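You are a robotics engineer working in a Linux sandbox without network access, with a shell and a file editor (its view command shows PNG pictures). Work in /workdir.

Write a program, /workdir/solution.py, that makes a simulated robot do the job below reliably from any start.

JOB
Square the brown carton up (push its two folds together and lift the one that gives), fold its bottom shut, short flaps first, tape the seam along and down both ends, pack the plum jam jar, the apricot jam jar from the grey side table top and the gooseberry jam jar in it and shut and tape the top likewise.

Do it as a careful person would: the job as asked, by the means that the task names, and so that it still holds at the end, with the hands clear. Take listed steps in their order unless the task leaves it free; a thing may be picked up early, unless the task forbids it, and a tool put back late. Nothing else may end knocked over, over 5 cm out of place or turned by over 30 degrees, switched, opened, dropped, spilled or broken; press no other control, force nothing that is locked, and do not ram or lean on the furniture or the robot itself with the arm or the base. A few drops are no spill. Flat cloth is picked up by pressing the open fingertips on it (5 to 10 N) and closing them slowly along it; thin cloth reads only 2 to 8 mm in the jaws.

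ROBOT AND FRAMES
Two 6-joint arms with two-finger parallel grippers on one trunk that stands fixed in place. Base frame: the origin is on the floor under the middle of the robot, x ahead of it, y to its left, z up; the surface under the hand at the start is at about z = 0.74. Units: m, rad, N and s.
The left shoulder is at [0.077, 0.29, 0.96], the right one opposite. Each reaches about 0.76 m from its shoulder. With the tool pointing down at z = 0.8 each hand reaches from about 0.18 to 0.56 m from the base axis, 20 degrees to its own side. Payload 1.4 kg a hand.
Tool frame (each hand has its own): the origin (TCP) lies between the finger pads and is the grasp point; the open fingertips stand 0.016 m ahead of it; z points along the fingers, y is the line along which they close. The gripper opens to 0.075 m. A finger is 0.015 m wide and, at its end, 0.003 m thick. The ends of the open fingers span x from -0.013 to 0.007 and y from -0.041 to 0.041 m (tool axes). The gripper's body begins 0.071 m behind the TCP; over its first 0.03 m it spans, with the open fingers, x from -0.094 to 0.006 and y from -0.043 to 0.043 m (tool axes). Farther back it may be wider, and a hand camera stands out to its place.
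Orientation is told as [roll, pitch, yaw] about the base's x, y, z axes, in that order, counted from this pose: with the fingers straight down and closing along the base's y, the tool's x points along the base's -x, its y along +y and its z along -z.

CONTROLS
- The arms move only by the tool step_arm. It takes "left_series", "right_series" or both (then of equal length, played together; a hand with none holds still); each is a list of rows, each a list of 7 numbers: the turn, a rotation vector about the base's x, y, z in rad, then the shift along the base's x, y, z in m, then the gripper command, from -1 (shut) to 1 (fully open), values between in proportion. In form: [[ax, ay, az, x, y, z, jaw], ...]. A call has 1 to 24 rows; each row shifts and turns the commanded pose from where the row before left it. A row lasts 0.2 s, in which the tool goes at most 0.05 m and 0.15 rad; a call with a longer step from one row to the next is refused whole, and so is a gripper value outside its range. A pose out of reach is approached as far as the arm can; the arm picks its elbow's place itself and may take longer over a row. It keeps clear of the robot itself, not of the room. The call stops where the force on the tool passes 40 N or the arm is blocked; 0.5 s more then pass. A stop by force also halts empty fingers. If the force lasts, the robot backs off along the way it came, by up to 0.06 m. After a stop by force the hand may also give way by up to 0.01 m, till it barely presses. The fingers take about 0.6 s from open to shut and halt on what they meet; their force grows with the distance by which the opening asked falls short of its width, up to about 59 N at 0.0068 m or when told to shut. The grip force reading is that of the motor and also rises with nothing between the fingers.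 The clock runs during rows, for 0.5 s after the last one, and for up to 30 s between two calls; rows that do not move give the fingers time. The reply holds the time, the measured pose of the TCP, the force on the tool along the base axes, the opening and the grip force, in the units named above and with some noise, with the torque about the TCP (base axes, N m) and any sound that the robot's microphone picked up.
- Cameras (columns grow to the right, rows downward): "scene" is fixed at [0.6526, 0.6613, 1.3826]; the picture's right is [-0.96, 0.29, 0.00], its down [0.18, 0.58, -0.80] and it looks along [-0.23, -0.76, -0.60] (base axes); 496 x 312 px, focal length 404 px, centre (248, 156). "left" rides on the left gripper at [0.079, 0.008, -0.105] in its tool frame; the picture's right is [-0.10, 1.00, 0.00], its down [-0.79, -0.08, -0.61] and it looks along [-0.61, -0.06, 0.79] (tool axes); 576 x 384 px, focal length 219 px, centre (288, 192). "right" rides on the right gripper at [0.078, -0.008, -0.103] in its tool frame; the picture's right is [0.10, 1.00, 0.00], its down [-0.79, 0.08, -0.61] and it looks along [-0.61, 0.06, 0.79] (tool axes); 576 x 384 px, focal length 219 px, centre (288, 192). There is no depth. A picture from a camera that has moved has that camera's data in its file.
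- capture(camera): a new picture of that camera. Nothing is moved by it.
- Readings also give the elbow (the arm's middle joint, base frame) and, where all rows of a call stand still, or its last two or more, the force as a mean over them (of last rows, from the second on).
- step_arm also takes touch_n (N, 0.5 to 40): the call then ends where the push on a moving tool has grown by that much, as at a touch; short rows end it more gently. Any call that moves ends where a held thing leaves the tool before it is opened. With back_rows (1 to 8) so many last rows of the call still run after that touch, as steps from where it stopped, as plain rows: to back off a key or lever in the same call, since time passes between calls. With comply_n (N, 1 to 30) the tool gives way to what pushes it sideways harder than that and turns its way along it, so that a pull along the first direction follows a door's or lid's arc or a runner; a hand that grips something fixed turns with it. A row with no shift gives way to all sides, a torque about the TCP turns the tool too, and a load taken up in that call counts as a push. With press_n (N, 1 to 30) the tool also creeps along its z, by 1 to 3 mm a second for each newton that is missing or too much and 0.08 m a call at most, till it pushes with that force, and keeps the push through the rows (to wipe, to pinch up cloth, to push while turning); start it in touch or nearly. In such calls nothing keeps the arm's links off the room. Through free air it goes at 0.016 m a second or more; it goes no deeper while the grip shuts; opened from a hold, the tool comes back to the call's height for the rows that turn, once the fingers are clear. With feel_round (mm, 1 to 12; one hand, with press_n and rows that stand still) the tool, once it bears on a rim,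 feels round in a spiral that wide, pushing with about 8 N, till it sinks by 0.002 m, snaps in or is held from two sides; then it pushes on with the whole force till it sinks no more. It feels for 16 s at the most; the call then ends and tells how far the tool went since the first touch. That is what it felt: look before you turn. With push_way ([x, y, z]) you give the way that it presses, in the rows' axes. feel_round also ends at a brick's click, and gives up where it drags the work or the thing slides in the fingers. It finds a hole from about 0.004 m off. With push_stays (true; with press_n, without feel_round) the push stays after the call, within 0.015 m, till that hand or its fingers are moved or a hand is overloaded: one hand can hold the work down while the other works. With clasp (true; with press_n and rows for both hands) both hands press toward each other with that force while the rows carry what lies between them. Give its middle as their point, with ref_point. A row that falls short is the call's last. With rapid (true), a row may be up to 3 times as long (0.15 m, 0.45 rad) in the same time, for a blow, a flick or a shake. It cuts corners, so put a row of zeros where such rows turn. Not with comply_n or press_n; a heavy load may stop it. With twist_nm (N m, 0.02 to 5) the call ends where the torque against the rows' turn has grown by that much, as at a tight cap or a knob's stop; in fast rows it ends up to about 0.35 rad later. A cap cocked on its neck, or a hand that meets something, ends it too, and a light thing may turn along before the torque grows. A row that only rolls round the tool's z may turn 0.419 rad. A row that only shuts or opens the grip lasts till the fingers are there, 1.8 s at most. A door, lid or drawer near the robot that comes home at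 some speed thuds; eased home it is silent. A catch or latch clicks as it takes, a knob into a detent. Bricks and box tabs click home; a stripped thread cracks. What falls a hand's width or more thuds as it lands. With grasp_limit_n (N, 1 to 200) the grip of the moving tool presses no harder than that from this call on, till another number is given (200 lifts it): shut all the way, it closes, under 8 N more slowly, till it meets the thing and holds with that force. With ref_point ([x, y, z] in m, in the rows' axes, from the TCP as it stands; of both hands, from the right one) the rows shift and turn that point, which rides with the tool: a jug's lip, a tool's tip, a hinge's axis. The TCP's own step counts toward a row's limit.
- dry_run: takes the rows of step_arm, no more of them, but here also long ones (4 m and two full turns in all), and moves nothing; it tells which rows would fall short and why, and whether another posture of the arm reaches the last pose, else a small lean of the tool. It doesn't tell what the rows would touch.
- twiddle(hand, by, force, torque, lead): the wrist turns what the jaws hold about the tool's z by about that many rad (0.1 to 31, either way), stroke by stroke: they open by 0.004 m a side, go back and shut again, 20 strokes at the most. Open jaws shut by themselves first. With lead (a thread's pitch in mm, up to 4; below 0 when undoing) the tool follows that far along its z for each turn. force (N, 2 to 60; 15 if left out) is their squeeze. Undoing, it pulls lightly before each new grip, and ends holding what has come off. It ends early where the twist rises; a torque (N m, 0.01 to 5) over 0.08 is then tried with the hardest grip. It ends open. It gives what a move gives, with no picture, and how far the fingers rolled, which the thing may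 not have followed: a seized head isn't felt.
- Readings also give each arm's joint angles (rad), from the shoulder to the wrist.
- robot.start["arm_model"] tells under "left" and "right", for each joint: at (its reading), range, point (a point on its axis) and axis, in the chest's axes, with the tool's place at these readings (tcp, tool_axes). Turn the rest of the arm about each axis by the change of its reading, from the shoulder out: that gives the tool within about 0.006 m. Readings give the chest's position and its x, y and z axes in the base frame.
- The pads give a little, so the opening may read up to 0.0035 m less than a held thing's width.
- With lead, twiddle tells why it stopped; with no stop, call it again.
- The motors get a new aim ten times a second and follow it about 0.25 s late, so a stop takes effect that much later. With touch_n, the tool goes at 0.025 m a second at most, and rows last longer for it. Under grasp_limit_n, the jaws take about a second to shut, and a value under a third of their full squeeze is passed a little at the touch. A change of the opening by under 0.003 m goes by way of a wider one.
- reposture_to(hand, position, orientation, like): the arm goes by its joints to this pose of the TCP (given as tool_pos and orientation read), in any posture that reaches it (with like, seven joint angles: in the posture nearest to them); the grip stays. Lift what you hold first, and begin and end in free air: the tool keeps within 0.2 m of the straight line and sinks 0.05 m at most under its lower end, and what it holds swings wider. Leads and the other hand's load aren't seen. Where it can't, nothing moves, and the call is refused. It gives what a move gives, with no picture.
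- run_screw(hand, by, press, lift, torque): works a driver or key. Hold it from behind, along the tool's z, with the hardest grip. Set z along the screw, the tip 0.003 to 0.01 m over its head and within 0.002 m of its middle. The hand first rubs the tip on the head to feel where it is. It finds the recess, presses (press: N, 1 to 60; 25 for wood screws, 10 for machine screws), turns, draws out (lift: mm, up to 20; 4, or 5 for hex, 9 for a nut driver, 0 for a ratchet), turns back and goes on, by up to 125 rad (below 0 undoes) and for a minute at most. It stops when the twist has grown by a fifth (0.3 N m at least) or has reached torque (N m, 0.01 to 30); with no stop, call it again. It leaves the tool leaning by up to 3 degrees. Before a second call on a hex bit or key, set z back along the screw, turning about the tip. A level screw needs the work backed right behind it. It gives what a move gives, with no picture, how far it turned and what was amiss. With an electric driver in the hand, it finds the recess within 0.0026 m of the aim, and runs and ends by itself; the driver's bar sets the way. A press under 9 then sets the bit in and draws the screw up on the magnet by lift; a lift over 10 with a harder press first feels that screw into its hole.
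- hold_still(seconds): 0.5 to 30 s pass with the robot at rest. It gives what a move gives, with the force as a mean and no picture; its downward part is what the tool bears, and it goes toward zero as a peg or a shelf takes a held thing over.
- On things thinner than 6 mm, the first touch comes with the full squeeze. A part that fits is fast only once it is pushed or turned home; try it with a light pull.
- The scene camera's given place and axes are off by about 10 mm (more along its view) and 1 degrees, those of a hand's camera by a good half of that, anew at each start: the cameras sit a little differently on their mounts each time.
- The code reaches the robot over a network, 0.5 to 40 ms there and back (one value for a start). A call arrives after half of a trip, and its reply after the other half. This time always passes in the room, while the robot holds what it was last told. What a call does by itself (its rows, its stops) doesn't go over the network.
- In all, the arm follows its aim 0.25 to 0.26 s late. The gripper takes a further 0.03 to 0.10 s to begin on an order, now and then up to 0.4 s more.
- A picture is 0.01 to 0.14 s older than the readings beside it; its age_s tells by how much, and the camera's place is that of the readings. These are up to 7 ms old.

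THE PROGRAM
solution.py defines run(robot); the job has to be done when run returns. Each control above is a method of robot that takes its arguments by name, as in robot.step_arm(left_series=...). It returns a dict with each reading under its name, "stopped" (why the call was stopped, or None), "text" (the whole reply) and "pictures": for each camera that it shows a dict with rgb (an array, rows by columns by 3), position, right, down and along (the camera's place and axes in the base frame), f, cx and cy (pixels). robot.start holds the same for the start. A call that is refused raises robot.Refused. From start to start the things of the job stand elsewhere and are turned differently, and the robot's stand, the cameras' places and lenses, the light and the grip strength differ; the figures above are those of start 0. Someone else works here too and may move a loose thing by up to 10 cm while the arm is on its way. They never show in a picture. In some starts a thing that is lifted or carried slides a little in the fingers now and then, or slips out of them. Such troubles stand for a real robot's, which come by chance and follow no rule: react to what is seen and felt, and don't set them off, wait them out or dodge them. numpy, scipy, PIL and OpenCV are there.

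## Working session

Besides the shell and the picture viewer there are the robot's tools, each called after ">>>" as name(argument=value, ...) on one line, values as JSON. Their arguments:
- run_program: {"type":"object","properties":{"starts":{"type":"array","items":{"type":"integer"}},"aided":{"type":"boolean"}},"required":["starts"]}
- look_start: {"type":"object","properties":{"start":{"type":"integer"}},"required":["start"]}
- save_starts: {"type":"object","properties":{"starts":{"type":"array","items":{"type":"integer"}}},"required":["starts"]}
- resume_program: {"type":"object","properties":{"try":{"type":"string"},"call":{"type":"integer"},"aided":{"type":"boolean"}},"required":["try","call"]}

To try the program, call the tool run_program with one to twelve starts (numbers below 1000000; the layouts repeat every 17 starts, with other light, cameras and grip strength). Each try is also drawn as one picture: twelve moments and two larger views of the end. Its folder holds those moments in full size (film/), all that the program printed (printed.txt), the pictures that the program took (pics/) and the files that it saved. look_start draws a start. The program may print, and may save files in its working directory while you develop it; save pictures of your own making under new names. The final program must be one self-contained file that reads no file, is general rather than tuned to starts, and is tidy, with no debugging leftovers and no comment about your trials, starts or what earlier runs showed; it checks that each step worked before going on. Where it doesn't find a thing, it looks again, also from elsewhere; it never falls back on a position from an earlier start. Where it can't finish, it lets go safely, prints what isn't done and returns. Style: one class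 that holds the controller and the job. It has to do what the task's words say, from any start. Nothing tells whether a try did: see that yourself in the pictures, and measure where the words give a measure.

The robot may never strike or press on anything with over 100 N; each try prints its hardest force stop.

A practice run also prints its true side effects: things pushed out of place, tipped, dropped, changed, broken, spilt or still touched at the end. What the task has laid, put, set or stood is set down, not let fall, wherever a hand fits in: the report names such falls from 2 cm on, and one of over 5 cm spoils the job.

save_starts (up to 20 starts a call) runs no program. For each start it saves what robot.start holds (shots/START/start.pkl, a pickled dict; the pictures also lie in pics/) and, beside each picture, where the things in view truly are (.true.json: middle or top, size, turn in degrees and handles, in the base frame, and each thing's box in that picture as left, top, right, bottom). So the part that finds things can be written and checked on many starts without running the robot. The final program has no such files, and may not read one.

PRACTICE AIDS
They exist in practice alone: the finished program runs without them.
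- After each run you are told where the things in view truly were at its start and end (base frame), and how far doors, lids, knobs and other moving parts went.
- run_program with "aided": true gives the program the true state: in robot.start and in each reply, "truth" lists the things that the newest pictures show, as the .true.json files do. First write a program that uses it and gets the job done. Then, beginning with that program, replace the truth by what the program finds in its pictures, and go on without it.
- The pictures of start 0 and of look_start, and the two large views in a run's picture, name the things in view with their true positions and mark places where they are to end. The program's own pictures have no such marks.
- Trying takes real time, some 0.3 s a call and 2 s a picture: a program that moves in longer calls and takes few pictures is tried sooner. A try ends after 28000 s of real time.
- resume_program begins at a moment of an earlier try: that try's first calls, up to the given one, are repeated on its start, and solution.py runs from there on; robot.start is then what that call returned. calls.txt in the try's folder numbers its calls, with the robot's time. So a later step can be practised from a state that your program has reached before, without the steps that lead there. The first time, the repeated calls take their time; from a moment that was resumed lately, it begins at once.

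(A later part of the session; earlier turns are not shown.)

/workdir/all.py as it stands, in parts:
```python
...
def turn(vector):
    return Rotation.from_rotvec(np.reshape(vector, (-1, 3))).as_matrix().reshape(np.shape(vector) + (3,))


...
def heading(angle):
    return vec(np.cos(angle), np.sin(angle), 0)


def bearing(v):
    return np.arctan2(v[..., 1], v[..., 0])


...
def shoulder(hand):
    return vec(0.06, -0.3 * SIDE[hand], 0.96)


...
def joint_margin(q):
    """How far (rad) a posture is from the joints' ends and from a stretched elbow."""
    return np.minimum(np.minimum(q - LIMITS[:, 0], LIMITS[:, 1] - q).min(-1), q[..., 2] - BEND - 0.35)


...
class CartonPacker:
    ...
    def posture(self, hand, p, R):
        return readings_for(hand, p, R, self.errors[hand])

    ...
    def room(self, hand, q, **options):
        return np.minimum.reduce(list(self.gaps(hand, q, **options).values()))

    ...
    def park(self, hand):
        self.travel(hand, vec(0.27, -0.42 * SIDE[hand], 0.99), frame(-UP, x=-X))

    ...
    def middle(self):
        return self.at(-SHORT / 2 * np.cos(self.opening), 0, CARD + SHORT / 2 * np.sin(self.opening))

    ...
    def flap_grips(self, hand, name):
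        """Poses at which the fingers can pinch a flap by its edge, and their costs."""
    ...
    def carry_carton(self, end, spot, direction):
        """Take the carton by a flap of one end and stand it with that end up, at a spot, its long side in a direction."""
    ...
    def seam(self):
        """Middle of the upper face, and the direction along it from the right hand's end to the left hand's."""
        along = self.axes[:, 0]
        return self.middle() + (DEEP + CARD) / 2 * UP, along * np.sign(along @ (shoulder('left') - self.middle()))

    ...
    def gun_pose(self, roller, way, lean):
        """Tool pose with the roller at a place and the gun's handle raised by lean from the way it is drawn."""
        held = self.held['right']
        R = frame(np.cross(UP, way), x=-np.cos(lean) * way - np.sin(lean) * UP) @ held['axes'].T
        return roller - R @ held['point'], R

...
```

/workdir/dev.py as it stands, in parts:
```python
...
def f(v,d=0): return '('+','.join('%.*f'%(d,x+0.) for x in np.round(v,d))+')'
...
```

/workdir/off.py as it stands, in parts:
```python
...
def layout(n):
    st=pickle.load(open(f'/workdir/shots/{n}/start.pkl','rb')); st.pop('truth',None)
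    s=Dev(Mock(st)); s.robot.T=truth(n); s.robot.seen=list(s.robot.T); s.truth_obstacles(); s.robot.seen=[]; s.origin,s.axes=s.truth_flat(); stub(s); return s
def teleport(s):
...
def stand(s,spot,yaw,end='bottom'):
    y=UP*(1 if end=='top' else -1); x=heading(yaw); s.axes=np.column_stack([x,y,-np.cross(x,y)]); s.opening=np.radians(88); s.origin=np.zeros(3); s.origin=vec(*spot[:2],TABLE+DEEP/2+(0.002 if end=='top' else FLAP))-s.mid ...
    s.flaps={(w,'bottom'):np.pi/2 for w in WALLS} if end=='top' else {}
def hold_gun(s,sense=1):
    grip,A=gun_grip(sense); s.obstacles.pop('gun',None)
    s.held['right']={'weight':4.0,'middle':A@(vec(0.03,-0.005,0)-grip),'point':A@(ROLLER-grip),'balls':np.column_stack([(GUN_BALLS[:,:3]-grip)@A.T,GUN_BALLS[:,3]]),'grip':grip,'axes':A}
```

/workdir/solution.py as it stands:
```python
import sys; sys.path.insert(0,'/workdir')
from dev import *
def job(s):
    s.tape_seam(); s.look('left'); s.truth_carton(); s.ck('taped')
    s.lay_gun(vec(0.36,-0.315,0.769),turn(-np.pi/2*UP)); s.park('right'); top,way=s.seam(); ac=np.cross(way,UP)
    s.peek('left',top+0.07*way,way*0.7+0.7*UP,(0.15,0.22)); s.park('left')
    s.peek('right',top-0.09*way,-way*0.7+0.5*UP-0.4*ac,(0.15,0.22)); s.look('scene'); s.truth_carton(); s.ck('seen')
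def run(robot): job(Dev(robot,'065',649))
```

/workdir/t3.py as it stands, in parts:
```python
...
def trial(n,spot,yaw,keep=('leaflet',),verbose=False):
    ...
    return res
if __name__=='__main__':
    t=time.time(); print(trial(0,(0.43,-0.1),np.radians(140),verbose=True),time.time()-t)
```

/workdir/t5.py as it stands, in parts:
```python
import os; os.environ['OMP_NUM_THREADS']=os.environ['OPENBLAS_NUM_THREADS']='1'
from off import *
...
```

```bash
cd /workdir && cat > t7.py <<'EOF'
from t3 import *
import io
for a in ((0.46,-0.21,135),(0.47,-0.2,130),(0.46,-0.19,128)):
    b=io.StringIO()
    with contextlib.redirect_stdout(b): r=trial(0,a[:2],np.radians(a[2]),keep=(),verbose=True)
    print(a,r); print('\n'.join(l[:200] for l in b.getvalue().split('\n') if not l.startswith(('stroke','pinch','steep','press'))))
EOF
python3 t7.py
```

```text
(0.46, -0.21, 135) ..........T
steady (0.600,1.000,-1.571,0.075,0.081)
tip left (-0.53,-0.83,-0.17) (-0.50,0.14,0.85)
tip right (-0.02,0.78,-0.62) (0.49,0.55,0.68)
steady (0.600,1.000,-1.571,0.075,0.081)
FAIL T the right arm does not reach that far

(0.47, -0.2, 130) .....f.....
steady (0.700,1.000,-1.571,0.075,0.078)
  no choice left feasible per column [35 44 52 54 26  5  4  2] all 2 of 879
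   best room {'table': '(-28,-28,128,112,107,81,48,48)'}
FAIL f a long wall is out of reach
steady (0.700,1.000,-1.571,0.075,0.078)

(0.46, -0.19, 128) ...........
steady (0.700,1.000,-1.571,0.075,0.078)
tip left (-0.62,-0.76,-0.17) (-0.48,0.20,0.85)
tip right (-0.04,0.72,-0.70) (0.47,0.63,0.62)
steady (0.700,1.000,-1.571,0.075,0.078)
```

```bash
cd /workdir && cat > t7.py <<'EOF'
from t3 import *
for a in ((0.46,-0.21,135),(0.47,-0.2,130),(0.42,-0.2,135),(0.44,-0.14,132),(0.40,-0.03,135),(0.42,-0.07,120)):
  for end in ('top','bottom'):
    s=layout(0); stand(s,a[:2],np.radians(a[2]),end); hold_gun(s); top,way=s.seam(); r=ROLLER_RADIUS; h=LONG/2+CARD
    P=[(-h-r-0.02,-0.05,97),(-h-r,0.02,97),(-0.03,r,90),(h-0.02,r,54),(h+r,-0.055,47),(h+r,-0.055,59),(h+0.045,-0.03,59)]
    o=''
    for x,z,l in P:
        q=s.posture('right',*s.gun_pose(top+x*way+z*UP,way,np.radians(l))); m=np.r_[np.minimum(q-LIMITS[:,0],LIMITS[:,1]-q),q[2]-BEND-0.35]; o+=' j%d:%.2f'%(m.argmin()+1,m.min())
    print(a,end,o)
EOF
python3 t7.py
```

```text
(0.46, -0.21, 135) top  j5:0.39 j5:0.41 j5:0.55 j3:0.20 j4:-0.08 j3:0.06 j3:0.11
(0.46, -0.21, 135) bottom  j5:0.39 j5:0.41 j5:0.55 j3:0.43 j3:0.17 j3:0.23 j3:0.31
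(0.47, -0.2, 130) top  j5:0.48 j5:0.51 j5:0.68 j3:0.29 j4:-0.01 j4:0.17 j3:0.24
(0.47, -0.2, 130) bottom  j5:0.48 j5:0.51 j5:0.68 j3:0.50 j3:0.29 j3:0.32 j3:0.41
(0.42, -0.2, 135) top  j5:0.38 j5:0.40 j5:0.56 j3:0.14 j4:-0.10 j3:-0.01 j3:0.07
(0.42, -0.2, 135) bottom  j5:0.38 j5:0.40 j5:0.56 j3:0.38 j3:0.13 j3:0.18 j3:0.28
(0.44, -0.14, 132) top  j4:0.50 j5:0.60 j3:0.65 j3:0.35 j4:0.05 j4:0.18 j3:0.35
(0.44, -0.14, 132) bottom  j5:0.57 j5:0.60 j5:0.82 j3:0.55 j3:0.39 j3:0.39 j3:0.49
(0.4, -0.03, 135) top  j4:0.43 j4:0.71 j3:0.61 j4:0.56 j4:0.22 j4:0.28 j4:0.42
(0.4, -0.03, 135) bottom  j4:0.71 j5:0.84 j3:0.80 j3:0.77 j4:0.52 j4:0.61 j4:0.73
(0.42, -0.07, 120) top  j4:0.36 j3:0.68 j3:0.53 j4:0.58 j4:0.31 j4:0.34 j4:0.48
(0.42, -0.07, 120) bottom  j4:0.68 j3:0.86 j3:0.72 j5:0.87 j4:0.57 j4:0.63 j4:0.76
```

```bash
cd /workdir && cat > t7.py <<'EOF'
import os; os.environ['OMP_NUM_THREADS']=os.environ['OPENBLAS_NUM_THREADS']='1'
from t3 import *
from multiprocessing import Pool
def w(a):
    b,r,d=a; p=shoulder('right')+r*heading(np.radians(b)); return trial(0,p,bearing(shoulder('left')-p)+np.radians(d),keep=())
if __name__=='__main__':
  with Pool(2) as P:
    C=[(r,d) for r in (0.40,0.42,0.44) for d in (-7,0,7)]; print('   ',' '.join('%.2f/%-3d'%c for c in C))
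    for b in (9,12,15,20,28,36,44):
        print('%3d'%b,' '.join('%-8s'%((k.replace('.','').replace(':','') or '.')+("%d"%k.count(':') if ':' in k else '')) for k in P.map(w,[(b,*c) for c in C])),flush=True)
EOF
python3 t7.py
```

```text
    0.40/-7  0.40/0   0.40/7   0.42/-7  0.42/0   0.42/7   0.44/-7  0.44/0   0.44/7  
  9 lf       fT       fT       f        f        sfT      tfT      tf       fT      
 12 tf       f        T        fT       f        T        lf       f        T       
 15 f        .        T        f        .1       T        tf       f        .       
 20 f        .        .        f        .        .        f        .        .       
 28 .        .        .        .        .        .        .        .        .       
 36 .        .        .        .        .        .        .        .        .       
 44 .        .        .        .        .        .        .        .        .       
```

```bash
cd /workdir && cat > t5.py <<'EOF'
import os; os.environ['OMP_NUM_THREADS']=os.environ['OPENBLAS_NUM_THREADS']='1'
from off import *
import io,contextlib
from multiprocessing import Pool
xs=np.arange(0.54,0.40,-0.04); ys=np.arange(0.15,-0.31,-0.05)
def w(a):
    o=''
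    for mode in range(3):
        s=layout(0); teleport(s); s.obstacles={}; u=heading(np.radians(a[2])); s.origin,s.axes=vec(a[0],a[1],TABLE),np.column_stack([u,np.cross(u,UP),UP]); s.opening=np.radians(88)
        b=io.StringIO()
        with contextlib.redirect_stdout(b):
            s.park('left'); s.park('right')
            try: s.carry_carton('bottom',*[(vec(0.44,-0.13),np.radians(132)),(s.middle(),bearing(u)),(s.middle(),bearing(u)+0.7)][mode]); o+=b.getvalue().split()[1][0]
            except Unfinished as e: o+='-'
    return o
if __name__=='__main__':
  with Pool(2) as P:
    for yaw in (30,45,60,75):
        r=P.map(w,[(x,y,yaw) for x in xs for y in ys]); print('yaw',yaw,' '.join('%-6.2f'%y for y in ys))
        for i,x in enumerate(xs): print('   %.2f'%x,' '.join('%-6s'%k for k in r[i*len(ys):(i+1)*len(ys)]),flush=True)
EOF
time python3 t5.py
```

```text
yaw 30 0.15   0.10   0.05   -0.00  -0.05  -0.10  -0.15  -0.20  -0.25  -0.30 
   0.54 ---    rr-    rr-    rrr    rrr    rrr    rrr    rrr    rrr    r-r   
   0.50 ---    ---    ---    rrr    rrr    rrr    rrr    rrr    rrr    r-r   
   0.46 ---    ---    ---    ---    ---    rr-    l-r    lrr    l-r    l-r   
   0.42 ---    ---    ---    ---    ---    ---    ---    l--    l--    l--   
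yaw 45 0.15   0.10   0.05   -0.00  -0.05  -0.10  -0.15  -0.20  -0.25  -0.30 
   0.54 ---    rr-    rr-    rr-    rr-    rrr    r-r    l-r    l-r    l--   
   0.50 ---    ---    ---    ---    r--    rrr    r-r    r-r    l-r    l-r   
   0.46 ---    ---    ---    ---    ---    ---    ---    l-r    l-r    l-r   
   0.42 ---    ---    ---    ---    ---    ---    ---    ---    ---    l--   
yaw 60 0.15   0.10   0.05   -0.00  -0.05  -0.10  -0.15  -0.20  -0.25  -0.30 
   0.54 ---    ---    r--    r--    r--    r--    r--    l--    l--    l--   
   0.50 ---    ---    ---    ---    ---    r-r    r-r    ---    l--    l--   
   0.46 ---    ---    ---    ---    ---    ---    ---    ---    l--    l--   
   0.42 ---    ---    ---    ---    ---    ---    ---    ---    ---    l--   
yaw 75 0.15   0.10   0.05   -0.00  -0.05  -0.10  -0.15  -0.20  -0.25  -0.30 
   0.54 r--    ---    r--    ---    ---    ---    ---    l--    l--    l--   
   0.50 ---    ---    ---    r--    ---    ---    ---    ---    l--    l--   
   0.46 ---    ---    ---    ---    ---    ---    ---    ---    ---    ---   
   0.42 ---    ---    ---    ---    ---    ---    ---    ---    ---    ---   
real	0m56.433s
user	1m43.336s
sys	0m0.681s
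```

```bash
cd /workdir && cat runs/040*/solution.py | head -50; cat runs/040*/printed.txt | cut -c1-200 | head -30; grep -n "def stand" -A42 bak/src_2100/d_carton.py | cut -c1-200 | head -70
```

```text
import sys; sys.path.insert(0,'/workdir')
from dev import *
def job(s):
    s.truth_obstacles()
    s.carry_carton(('front','bottom'),vec(0.45,-0.02),np.radians(128)); s.park('right'); s.look('scene'); s.look('right'); s.truth_carton(); s.ck('station')
    s.fold_flaps('bottom'); s.park('left'); s.look('scene'); s.truth_carton(); s.ck('folded')
def run(robot): job(Dev(robot))
carry -0.30000000000000016 0.0 -1 0.0 0.8924793733193468
     truth 6 res 1.0 moved (-4,0,1) (-0.1,-0.1,-0.2) open 81.4 
CK station call 113
short right 0.0 -0.40000000000000013 1
short left 0.6000000000000001 0.2999999999999997 -1
[117] |l tip(69.0,-105.1,58.3) e(3.1,0.7,-2.7) r1 F(-4.2,1.9,-0.1) w26.3 |r tip(-89.2,-98.3,85.0) e(-5.0,0.4,0.3) r1 F(3.7,-0.4,-0.5) w26.4
     bb:-3 bw:97 fb:0 ft:1 lb:15 lt:1 lw:82 rb:11 rt:0 rw:82 | F (-4,0,14) -49.0 90 
[120] |l tip(48.8,-94.3,56.4) e(3.8,-0.2,-1.5) r1 F(-4.6,4.0,-0.3) w26.1 |r tip(-77.2,-93.2,86.6) e(-13.5,-5.9,-1.2) r3 F(4.4,3.5,0.9) w26.4
     bb:-3 bw:97 fb:-3 ft:1 lb:40 lt:1 lw:82 rb:25 rt:0 rw:82 | F (-4,0,15) -49.0 90 
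[123] |l tip(30.7,-76.3,57.4) e(1.7,-5.7,2.0) r1 F(-3.2,5.6,-0.4) w25.9 |r tip(-57.9,-66.7,86.0) e(-10.4,-3.1,-4.2) r2 F(2.6,3.1,0.2) w26.3
     bb:-4 bw:94 fb:-3 ft:0 lb:66 lt:1 lw:85 rb:68 rt:0 rw:85 | F (-12,0,15) -49.0 90 
[126] |l tip(25.3,-49.7,58.9) e(-0.3,-1.7,4.0) r1 F(0.0,2.8,-0.7) w25.7 |r tip(-55.1,-46.3,84.9) e(-11.0,-5.7,-5.9) r2 F(1.2,4.4,1.6) w26.1
     bb:-4 bw:92 fb:-1 ft:0 lb:99 lt:1 lw:87 rb:92 rt:0 rw:87 | F (-14,0,15) -49.0 90 
[129] |l tip(22.8,-52.8,46.5) e(-4.9,-4.9,5.7) r2 F(0.2,2.1,-0.8) w25.9 |r tip(-55.1,-45.7,85.9) e(-10.2,-5.1,-9.2) r2 F(1.3,3.8,2.2) w26.3
     bb:-4 bw:92 fb:-1 ft:0 lb:96 lt:1 lw:87 rb:93 rt:0 rw:87 | F (-15,0,16) -49.0 90 
[138] |l tip(28.9,-48.5,47.1) e(1.2,-0.5,6.3) r1 F(-1.3,2.7,-0.9) w25.4 |r tip(-42.7,-44.5,90.1) e(-28.2,-2.9,-9.5) r5 F(3.9,3.2,1.0) w74.7
     bb:-4 bw:92 fb:-1 ft:0 lb:102 lt:1 lw:87 rb:90 rt:0 rw:87 | F (-19,0,16) -51.0 90 
[141] |l tip(66.9,-132.4,30.3) e(-1.3,1.5,0.9) r0 F(0.4,-0.6,-0.3) w26.0 |r tip(-32.6,-44.4,91.2) e(-18.2,-2.8,-8.4) r4 F(2.9,3.4,0.9) w75.0
     bb:-4 bw:92 fb:-1 ft:0 lb:59 lt:1 lw:87 rb:91 rt:0 rw:87 | F (-9,0,15) -49.0 90 
CK short call 144
long 1.2999999999999998 1 0.025
[148] |l tip(58.1,-90.7,2.5) e(-0.7,3.8,0.5) r1 F(5.9,-2.8,-0.7) w2.6 |r tip(-31.5,-44.3,91.6) e(-17.1,-2.7,-8.0) r4 F(2.8,3.8,1.2) w75.0
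     bb:-4 bw:92 fb:0 ft:0 lb:59 lt:1 lw:87 rb:92 rt:0 rw:87 | F (-9,0,16) -50.0 90 
[150] |l tip(49.7,-114.4,57.0) e(-9.1,-39.7,16.9) r17 F(-2.9,7.4,-2.9) w12.1 |r tip(-35.2,-52.2,118.0) e(-20.7,-10.6,18.4) r7 F(3.0,1.7,-3.8) w74.7
     bb:-4 bw:87 fb:11 ft:0 lb:61 lw:92 rb:96 rt:0 rw:92 | F (-8,-27,36) -59.0 103 
[155] |l tip(57.3,-46.0,51.2) e(-1.5,8.6,3.1) r2 F(1.8,1.5,-0.3) w2.7
     bb:-4 bw:95 fb:-4 ft:0 lb:58 lw:84 rb:56 rt:0 rw:84 | F (23,-33,-43) -66.0 176 
     bb:-6 bw:97 fb:-14 ft:0 lb:58 lw:82 rb:56 rt:0 rw:82 | F (57,-41,-59) -58.0 172 
long 1.0999999999999999 -1 0.025
[165] |l tip(36.6,-89.7,144.3) e(-1.9,1.7,-0.1) r0 F(2.5,-1.6,-0.4) w0.0 |r tip(-208.2,-115.5,-308.8) e(2.0,-0.8,-1.4) r0 F(-0.3,0.3,0.1) w75.0
```

```bash
cd /workdir && for r in 036 037 038 039; do echo == $r; grep -v "^import\|^from" runs/$r*/solution.py | cut -c1-260 | head -22; head -8 runs/$r*/printed.txt | cut -c1-200; done
```

```text
== 036
def run(robot):
    s=Dev(robot); o,a=s.truth_flat(); s.gauge=(s.axes@a.T,s.origin-s.axes@a.T@o); u,v=s.axes[:,0],s.axes[:,1]
    s.square_up(); s.look('scene'); s.truth_carton(); s.truth_obstacles(); s.travel('left',vec(0.2,0.5,0.95),frame(-UP,x=-X)); s.ck('squared')
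    s.stand_up('bottom',vec(0.42,0.04),np.radians(77)); s.park('right'); s.look('scene'); s.truth_carton(); s.ck('standing')
[68] |r tip(-243.0,-15.4,1.5) e(-2.2,-0.4,-0.5) r1 F(3.4,-0.1,-0.1) w60.3
[69] |r tip(-241.1,-15.0,26.0) e(-3.4,0.0,-2.2) r1 F(3.3,-0.3,0.8) w60.2
[70] |r tip(-213.0,-14.3,86.1) e(-15.6,0.8,-4.8) r3 F(3.9,-1.0,0.6) w60.3
[71] |r tip(-25.6,-16.2,92.7) e(-4.2,-1.2,-0.4) r1 F(1.3,-0.2,-1.0) w60.1
     bb:0 bt:0 bw:48 fb:0 ft:0 lb:3 lt:2 lw:131 rb:0 rt:0 rw:131 | F (13,7,2) -103.0 0 
     truth 11 res 1.1 moved (5,3,0) (0.1,0.1,-0.1) open 87.7 
CK squared call 80
0.7999999999999996 0.4 -1.5707963267948966 0.0 0.029232547027345568
== 037
def job(s):
    s.look('scene'); s.truth_carton(); s.truth_obstacles()
    names={'left':('left','bottom'),'right':('right','bottom')}
    A=[-12,0,10,20,40,60,75,90,105,120,135]
    P=s.plan_fold(names,np.radians(A))
    for h in HANDS: s.travel(h,*P[h][0],jaw=-1.0)
    s.settle(*HANDS)
    for a,b in ((1,3),(3,4),(4,5),(5,6),(6,8),(8,10),(10,11)):
        s.go(**{h:P[h][a:b] for h in HANDS},step=0.005); print(A[b-1],end=' '); s.show(*HANDS); s.look('left'); s.look('right'); s.state()
    s.ck('pressed')
    for k in (8,7,6,5,4):
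        s.go(**{h:P[h][k:k+1] for h in HANDS},step=0.008); print(A[k],end=' '); s.show(*HANDS); s.look('left'); s.state()
    s.robot.hold_still(seconds=20); s.look('left'); s.look('right'); s.state()
def run(robot): job(Dev(robot))
     truth 5 res 1.0 moved (0,0,0) (0.0,0.0,0.0) open 81.4 
left 0.5999999999999992 0.4 -0.3099999999999996 0.0
right -4.440892098500626e-16 0.6 -0.3099999999999996 0.0
10 [108] |l tip(93.6,-97.6,73.5) e(3.7,2.0,0.3) r1 F(-0.6,0.4,0.2) w0.0 |r tip(-115.2,-98.9,71.8) e(-4.3,0.7,-1.3) r1 F(1.4,0.9,0.6) w0.0
     bb:-3 bw:98 fb:0 ft:1 lb:4 lt:1 lw:81 rb:3 rt:0 rw:81 | F (6,0,6) -101.0 90 
20 [113] |l tip(87.6,-97.2,72.7) e(8.0,0.9,1.1) r2 F(-1.5,0.8,0.2) w0.0 |r tip(-108.1,-95.8,75.2) e(-7.7,2.2,0.5) r2 F(1.7,0.3,-0.1) w0.0
     bb:-3 bw:103 fb:0 ft:1 lb:8 lt:1 lw:76 rb:6 rt:0 rw:76 | F (8,0,14) -97.0 90 
40 [118] |l tip(72.6,-94.3,71.8) e(12.2,-5.0,3.1) r3 F(-2.7,1.9,0.0) w0.0 |r tip(-93.8,-86.4,77.1) e(-13.0,2.5,-0.5) r3 F(3.1,1.2,0.2) w0.0
== 038
def job(s):
    s.truth_obstacles(); s.tips={}
    names={'left':('left','bottom'),'right':('right','bottom')}
    A=[-4,0,10,20,30,45,60,75,90,100]
    P=s.plan_fold(names,np.radians(A),{'left':[-0.008],'right':[-0.008]})
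    for h in HANDS: s.travel(h,P[h][0][0]+0.035*UP,P[h][0][1],jaw=0.026/0.0375-1)
    s.go(**{h:P[h][:1] for h in HANDS},step=0.007)
    def rep(k):
        print(A[k],end=' ')
        for h in HANDS:
            p,R=s.pose(h); c,ax=s.panel(names[h]); t=(p+R@s.tips[h]-c)@ax; F=s.exerted(h,s.tips[h])@ax
            print('|',h[0],'along %.0f r %.0f ang %.0f'%(t[0]*1000,np.hypot(t[1],t[2])*1000,np.degrees(np.arctan2(t[2],t[1]))),'F',f(F,1),'T %.3f'%(t[1]*F[2]-t[2]*F[1]),end=' ')
        s.look('left'); s.state()
    for k in range(2,10):
        a=np.radians(A[k]); pushes={h:min(2.5,k-1)*(s.panel(names[h][0])[1][:,2]*np.cos(a)-UP*np.sin(a)) for h in HANDS}
        s.go(**{h:P[h][k:k+1] for h in HANDS},step=0.004,pushes=pushes); rep(k)
    s.ck('pressed')
    for k in (8,7,6,5,4):
        s.go(**{h:P[h][k:k+1] for h in HANDS},step=0.008,pushes={h:np.zeros(3) for h in HANDS}); rep(k)
    s.robot.hold_still(seconds=20); rep(k)
def run(robot): job(Dev(robot))
left 0.4 0.30000000000000016 0.0 -1 -0.008
right 0.4 -0.44999999999999996 0.0 1 -0.008
10 | l along -8 r 56 ang 3 F (0.2,-0.1,1.4) T 0.079 | r along -7 r 56 ang -0 F (0.1,0.0,1.4) T 0.079      bb:-3 bt:0 bw:98 fb:0 ft:1 lb:6 lt:1 lw:81 rb:5 rt:0 rw:81 | F (6,0,6) -101.0 90 
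20 | l along -8 r 56 ang 10 F (0.5,-1.0,3.1) T 0.180 | r along -8 r 55 ang 7 F (-0.2,-1.7,3.6) T 0.209      bb:-3 bt:0 bw:98 fb:0 ft:1 lb:11 lt:1 lw:81 rb:12 rt:0 rw:81 | F (5,0,6) -101.0 90 
30 | l along -8 r 57 ang 17 F (0.7,-2.5,4.0) T 0.256 | r along -8 r 55 ang 16 F (-0.4,-2.7,4.2) T 0.260      bb:-3 bt:0 bw:98 fb:0 ft:0 lb:19 lw:81 rb:21 rt:0 rw:81 | F (5,0,6) -101.0 90 
45 | l along -6 r 51 ang 27 F (0.6,-2.8,4.6) T 0.271 | r along -8 r 51 ang 31 F (0.0,-2.3,3.2) T 0.202      bb:-3 bt:0 bw:98 fb:-1 ft:0 lb:30 lw:81 rb:37 rt:0 rw:81 | F (5,0,6) -101.0 90 
60 | l along -6 r 50 ang 42 F (1.0,-4.6,4.5) T 0.322 | r along -8 r 49 ang 46 F (-0.1,-3.5,3.4) T 0.243      bb:-6 bt:1 bw:97 fb:-4 ft:0 lb:45 lw:82 rb:52 rt:0 rw:82 | F (5,0,6) -101.0 90 
75 | l along -2 r 51 ang 55 F (0.9,-5.9,3.9) T 0.364 | r along -8 r 46 ang 61 F (-0.5,-4.5,3.5) T 0.259      bb:-7 bt:2 bw:95 fb:-3 ft:0 lb:57 lw:84 rb:68 rt:0 rw:84 | F (0,0,9) -101.0 90 
== 039
def rep(s,names,label):
    print(label,end=' ')
    for h in names:
        p,R=s.pose(h); c,ax=s.panel(names[h][0]); c=s.panel(names[h])[0]; ax=ax*(1,-1 if names[h][1]=='bottom' else 1,1); t=(p+R@s.tips[h]-c)@ax; F=s.exerted(h,s.tips[h])@ax
        print('|',h[0],'al %.0f r %.0f a %.0f'%(t[0]*1000,np.hypot(t[1],t[2])*1000,np.degrees(np.arctan2(t[2],t[1]))),'F',f(F,1),'T %.2f'%(t[1]*F[2]-t[2]*F[1]),end=' ')
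    s.look('left'); s.state()
def job(s):
    s.truth_obstacles()
    for h in HANDS: s.shift(h,-0.06*s.aimed(h)[1][:,2]+0.02*UP,pushes={h:np.zeros(3)}) if 0 else None
    s.go(**{h:[(s.aimed(h)[0]+0.05*UP+0.03*unit((s.aimed(h)[0]-s.middle())*(1,1,0)),s.aimed(h)[1]),(s.aimed(h)[0]+0.1*UP+0.08*unit((s.aimed(h)[0]-s.middle())*(1,1,0)),s.aimed(h)[1])] for h in HANDS},step=0.008,pushes={h:np.zeros(3) for h in HANDS})
    s.look('scene'); s.truth_carton(); s.ck('short')
    names={'right':('back','bottom'),'left':('front','bottom')}
    A=[-10,0,10,20,30,45,60,75,90]
    P=s.plan_fold(names,np.radians(A),{'left':[0,0.02,0.04],'right':[0,0.02,0.04]})
    for h in HANDS: s.travel(h,P[h][0][0]+0.035*UP,P[h][0][1],jaw=0.026/0.0375-1)
    s.go(**{h:P[h][:1] for h in HANDS},step=0.007)
    for k in range(2,9):
        a=np.radians(A[k]); pushes={h:min(3.5,1.5*(k-1))*(s.panel(names[h][0])[1][:,2]*np.cos(a)-UP*np.sin(a)) for h in HANDS}
        s.go(**{h:P[h][k:k+1] for h in HANDS},step=0.004,pushes=pushes); rep(s,names,A[k])
    s.ck('pressed')
def run(robot): job(Dev(robot))
     truth 12 res 1.3 moved (-5,-11,0) (-0.2,0.0,1.8) open 86.1 rb:56 bb:-6 lb:52
CK short call 131
right 0.0 -0.75 0.0 1 0.04
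left 0.5 -0.1499999999999999 0.0 1 0.02
10 | r al 45 r 55 a -1 F (0.0,0.6,2.4) T 0.13 | l al 21 r 56 a 8 F (-0.4,-0.3,1.2) T 0.07      bb:0 bt:0 bw:88 fb:2 ft:0 lb:52 lt:1 lw:91 rb:56 rt:0 rw:91 | F (11,0,11) -109.0 90 
20 | r al 48 r 55 a 3 F (-1.4,-1.1,4.1) T 0.23 | l al 25 r 57 a 17 F (-1.0,-2.7,3.7) T 0.25      bb:4 bt:0 bw:89 fb:4 ft:0 lb:52 lt:1 lw:90 rb:56 rt:0 rw:90 | F (16,0,16) -112.0 90 
30 | r al 50 r 55 a 3 F (-1.8,-2.3,5.3) T 0.30 | l al 27 r 57 a 20 F (-1.2,-5.4,5.7) T 0.41      bb:4 bt:1 bw:89 fb:4 ft:0 lb:52 lt:1 lw:90 rb:56 rt:0 rw:90 | F (18,0,19) -113.0 90 
45 | r al 50 r 54 a 4 F (-2.5,-3.9,6.0) T 0.33 | l al 28 r 42 a 27 F (-1.2,-6.7,7.0) T 0.39      bb:4 bt:1 bw:89 fb:4 ft:0 lb:52 lt:1 lw:90 rb:56 rt:0 rw:90 | F (19,0,20) -114.0 90 
```

```bash
cd /workdir && cat > t7.py <<'EOF'
from off import *
for a in ((0.436,0.112,77),(0.46,-0.1,45),(0.48,-0.03,45)):
  s=layout(0); teleport(s); s.obstacles={}; u=heading(np.radians(a[2])); s.origin,s.axes=vec(a[0],a[1],TABLE),np.column_stack([u,np.cross(u,UP),UP]); s.opening=np.radians(88)
  for hand in HANDS:
   for wall in ('left','back','right'):
    p,R,c=s.flap_grips(hand,(wall,'bottom')); o=''
    for pitch in (0,0.2,0.4):
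      for back in (0,0.03):
        RR=turn(-pitch*u)@R; P=p-back*RR[:,:,2]+0.055*np.sin(pitch)*UP
        q=s.posture(hand,P,RR); m=joint_margin(q); r=s.room(hand,q,width=0.05,ignore=['carton','arm']); o+=' | %d/%d'%(((m>0.03)&(r>0)).sum(),(m>0.03).sum())
    print(a,hand,wall,len(p),o, 'z',f(RR[len(p)//2,:,2],2))
EOF
python3 t7.py
```

```text
(0.436, 0.112, 77) left left 89  | 1/1 | 1/1 | 1/1 | 1/1 | 0/1 | 0/0 z (0.90,-0.21,0.39)
(0.436, 0.112, 77) left back 85  | 0/0 | 0/0 | 0/0 | 0/0 | 0/0 | 0/0 z (0.90,-0.21,0.39)
(0.436, 0.112, 77) left right 89  | 0/12 | 0/12 | 0/6 | 0/6 | 0/3 | 0/3 z (0.90,-0.21,0.39)
(0.436, 0.112, 77) right left 89  | 0/0 | 0/0 | 0/0 | 0/0 | 0/0 | 0/0 z (0.90,-0.21,0.39)
(0.436, 0.112, 77) right back 85  | 0/31 | 0/21 | 0/0 | 0/0 | 0/0 | 0/0 z (0.90,-0.21,0.39)
(0.436, 0.112, 77) right right 89  | 0/43 | 0/43 | 0/31 | 0/31 | 0/19 | 0/19 z (0.90,-0.21,0.39)
(0.46, -0.1, 45) left left 89  | 7/11 | 8/9 | 4/5 | 3/3 | 1/1 | 1/1 z (0.65,-0.65,0.39)
(0.46, -0.1, 45) left back 85  | 1/3 | 0/1 | 0/0 | 0/0 | 0/0 | 0/0 z (0.65,-0.65,0.39)
(0.46, -0.1, 45) left right 89  | 0/14 | 0/12 | 0/8 | 0/6 | 0/3 | 0/3 z (0.65,-0.65,0.39)
(0.46, -0.1, 45) right left 89  | 0/0 | 0/0 | 0/0 | 0/0 | 0/0 | 0/0 z (0.65,-0.65,0.39)
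(0.46, -0.1, 45) right back 85  | 4/6 | 0/3 | 0/0 | 0/0 | 0/0 | 0/0 z (0.65,-0.65,0.39)
(0.46, -0.1, 45) right right 89  | 3/27 | 3/24 | 1/19 | 0/15 | 0/12 | 0/9 z (0.65,-0.65,0.39)
(0.48, -0.03, 45) left left 89  | 6/10 | 8/9 | 4/5 | 3/3 | 1/1 | 1/1 z (0.65,-0.65,0.39)
(0.48, -0.03, 45) left back 85  | 1/1 | 0/0 | 0/0 | 0/0 | 0/0 | 0/0 z (0.65,-0.65,0.39)
(0.48, -0.03, 45) left right 89  | 9/11 | 10/10 | 5/5 | 5/5 | 3/3 | 3/3 z (0.65,-0.65,0.39)
(0.48, -0.03, 45) right left 89  | 0/0 | 0/0 | 0/0 | 0/0 | 0/0 | 0/0 z (0.65,-0.65,0.39)
(0.48, -0.03, 45) right back 85  | 8/14 | 1/11 | 0/0 | 0/0 | 0/0 | 0/0 z (0.65,-0.65,0.39)
(0.48, -0.03, 45) right right 89  | 11/21 | 1/19 | 5/13 | 0/9 | 2/6 | 0/3 z (0.65,-0.65,0.39)
```

```bash
cd /workdir && sed -i 's/turn(-pitch\*u)/turn(pitch*u)/; s/(0,0.2,0.4)/(0,0.2,0.4,0.6)/; s/(0,0.03)/(0.042,)/' t7.py && python3 t7.py
```

```text
(0.436, 0.112, 77) left left 89  | 1/1 | 2/4 | 8/11 | 16/17 z (0.80,-0.19,-0.56)
(0.436, 0.112, 77) left back 85  | 0/0 | 0/17 | 2/29 | 45/63 z (0.80,-0.19,-0.56)
(0.436, 0.112, 77) left right 89  | 0/12 | 2/18 | 5/25 | 10/32 z (0.80,-0.19,-0.56)
(0.436, 0.112, 77) right left 89  | 0/0 | 0/0 | 0/0 | 0/0 z (0.80,-0.19,-0.56)
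(0.436, 0.112, 77) right back 85  | 0/20 | 0/28 | 0/24 | 0/24 z (0.80,-0.19,-0.56)
(0.436, 0.112, 77) right right 89  | 0/40 | 0/52 | 3/64 | 7/73 z (0.80,-0.19,-0.56)
(0.46, -0.1, 45) left left 89  | 8/9 | 15/15 | 21/21 | 29/29 z (0.58,-0.58,-0.56)
(0.46, -0.1, 45) left back 85  | 0/1 | 60/83 | 60/80 | 61/79 z (0.58,-0.58,-0.56)
(0.46, -0.1, 45) left right 89  | 0/12 | 0/18 | 3/24 | 6/32 z (0.58,-0.58,-0.56)
(0.46, -0.1, 45) right left 89  | 0/0 | 0/0 | 0/0 | 0/0 z (0.58,-0.58,-0.56)
(0.46, -0.1, 45) right back 85  | 0/3 | 1/18 | 1/21 | 1/22 z (0.58,-0.58,-0.56)
(0.46, -0.1, 45) right right 89  | 1/24 | 4/30 | 13/42 | 27/53 z (0.58,-0.58,-0.56)
(0.48, -0.03, 45) left left 89  | 8/9 | 15/15 | 22/23 | 29/29 z (0.58,-0.58,-0.56)
(0.48, -0.03, 45) left back 85  | 0/0 | 64/73 | 69/78 | 70/75 z (0.58,-0.58,-0.56)
(0.48, -0.03, 45) left right 89  | 9/9 | 16/16 | 23/23 | 29/29 z (0.58,-0.58,-0.56)
(0.48, -0.03, 45) right left 89  | 0/0 | 0/0 | 0/0 | 0/0 z (0.58,-0.58,-0.56)
(0.48, -0.03, 45) right back 85  | 0/9 | 1/15 | 2/17 | 2/17 z (0.58,-0.58,-0.56)
(0.48, -0.03, 45) right right 89  | 0/15 | 3/23 | 8/32 | 20/43 z (0.58,-0.58,-0.56)
```

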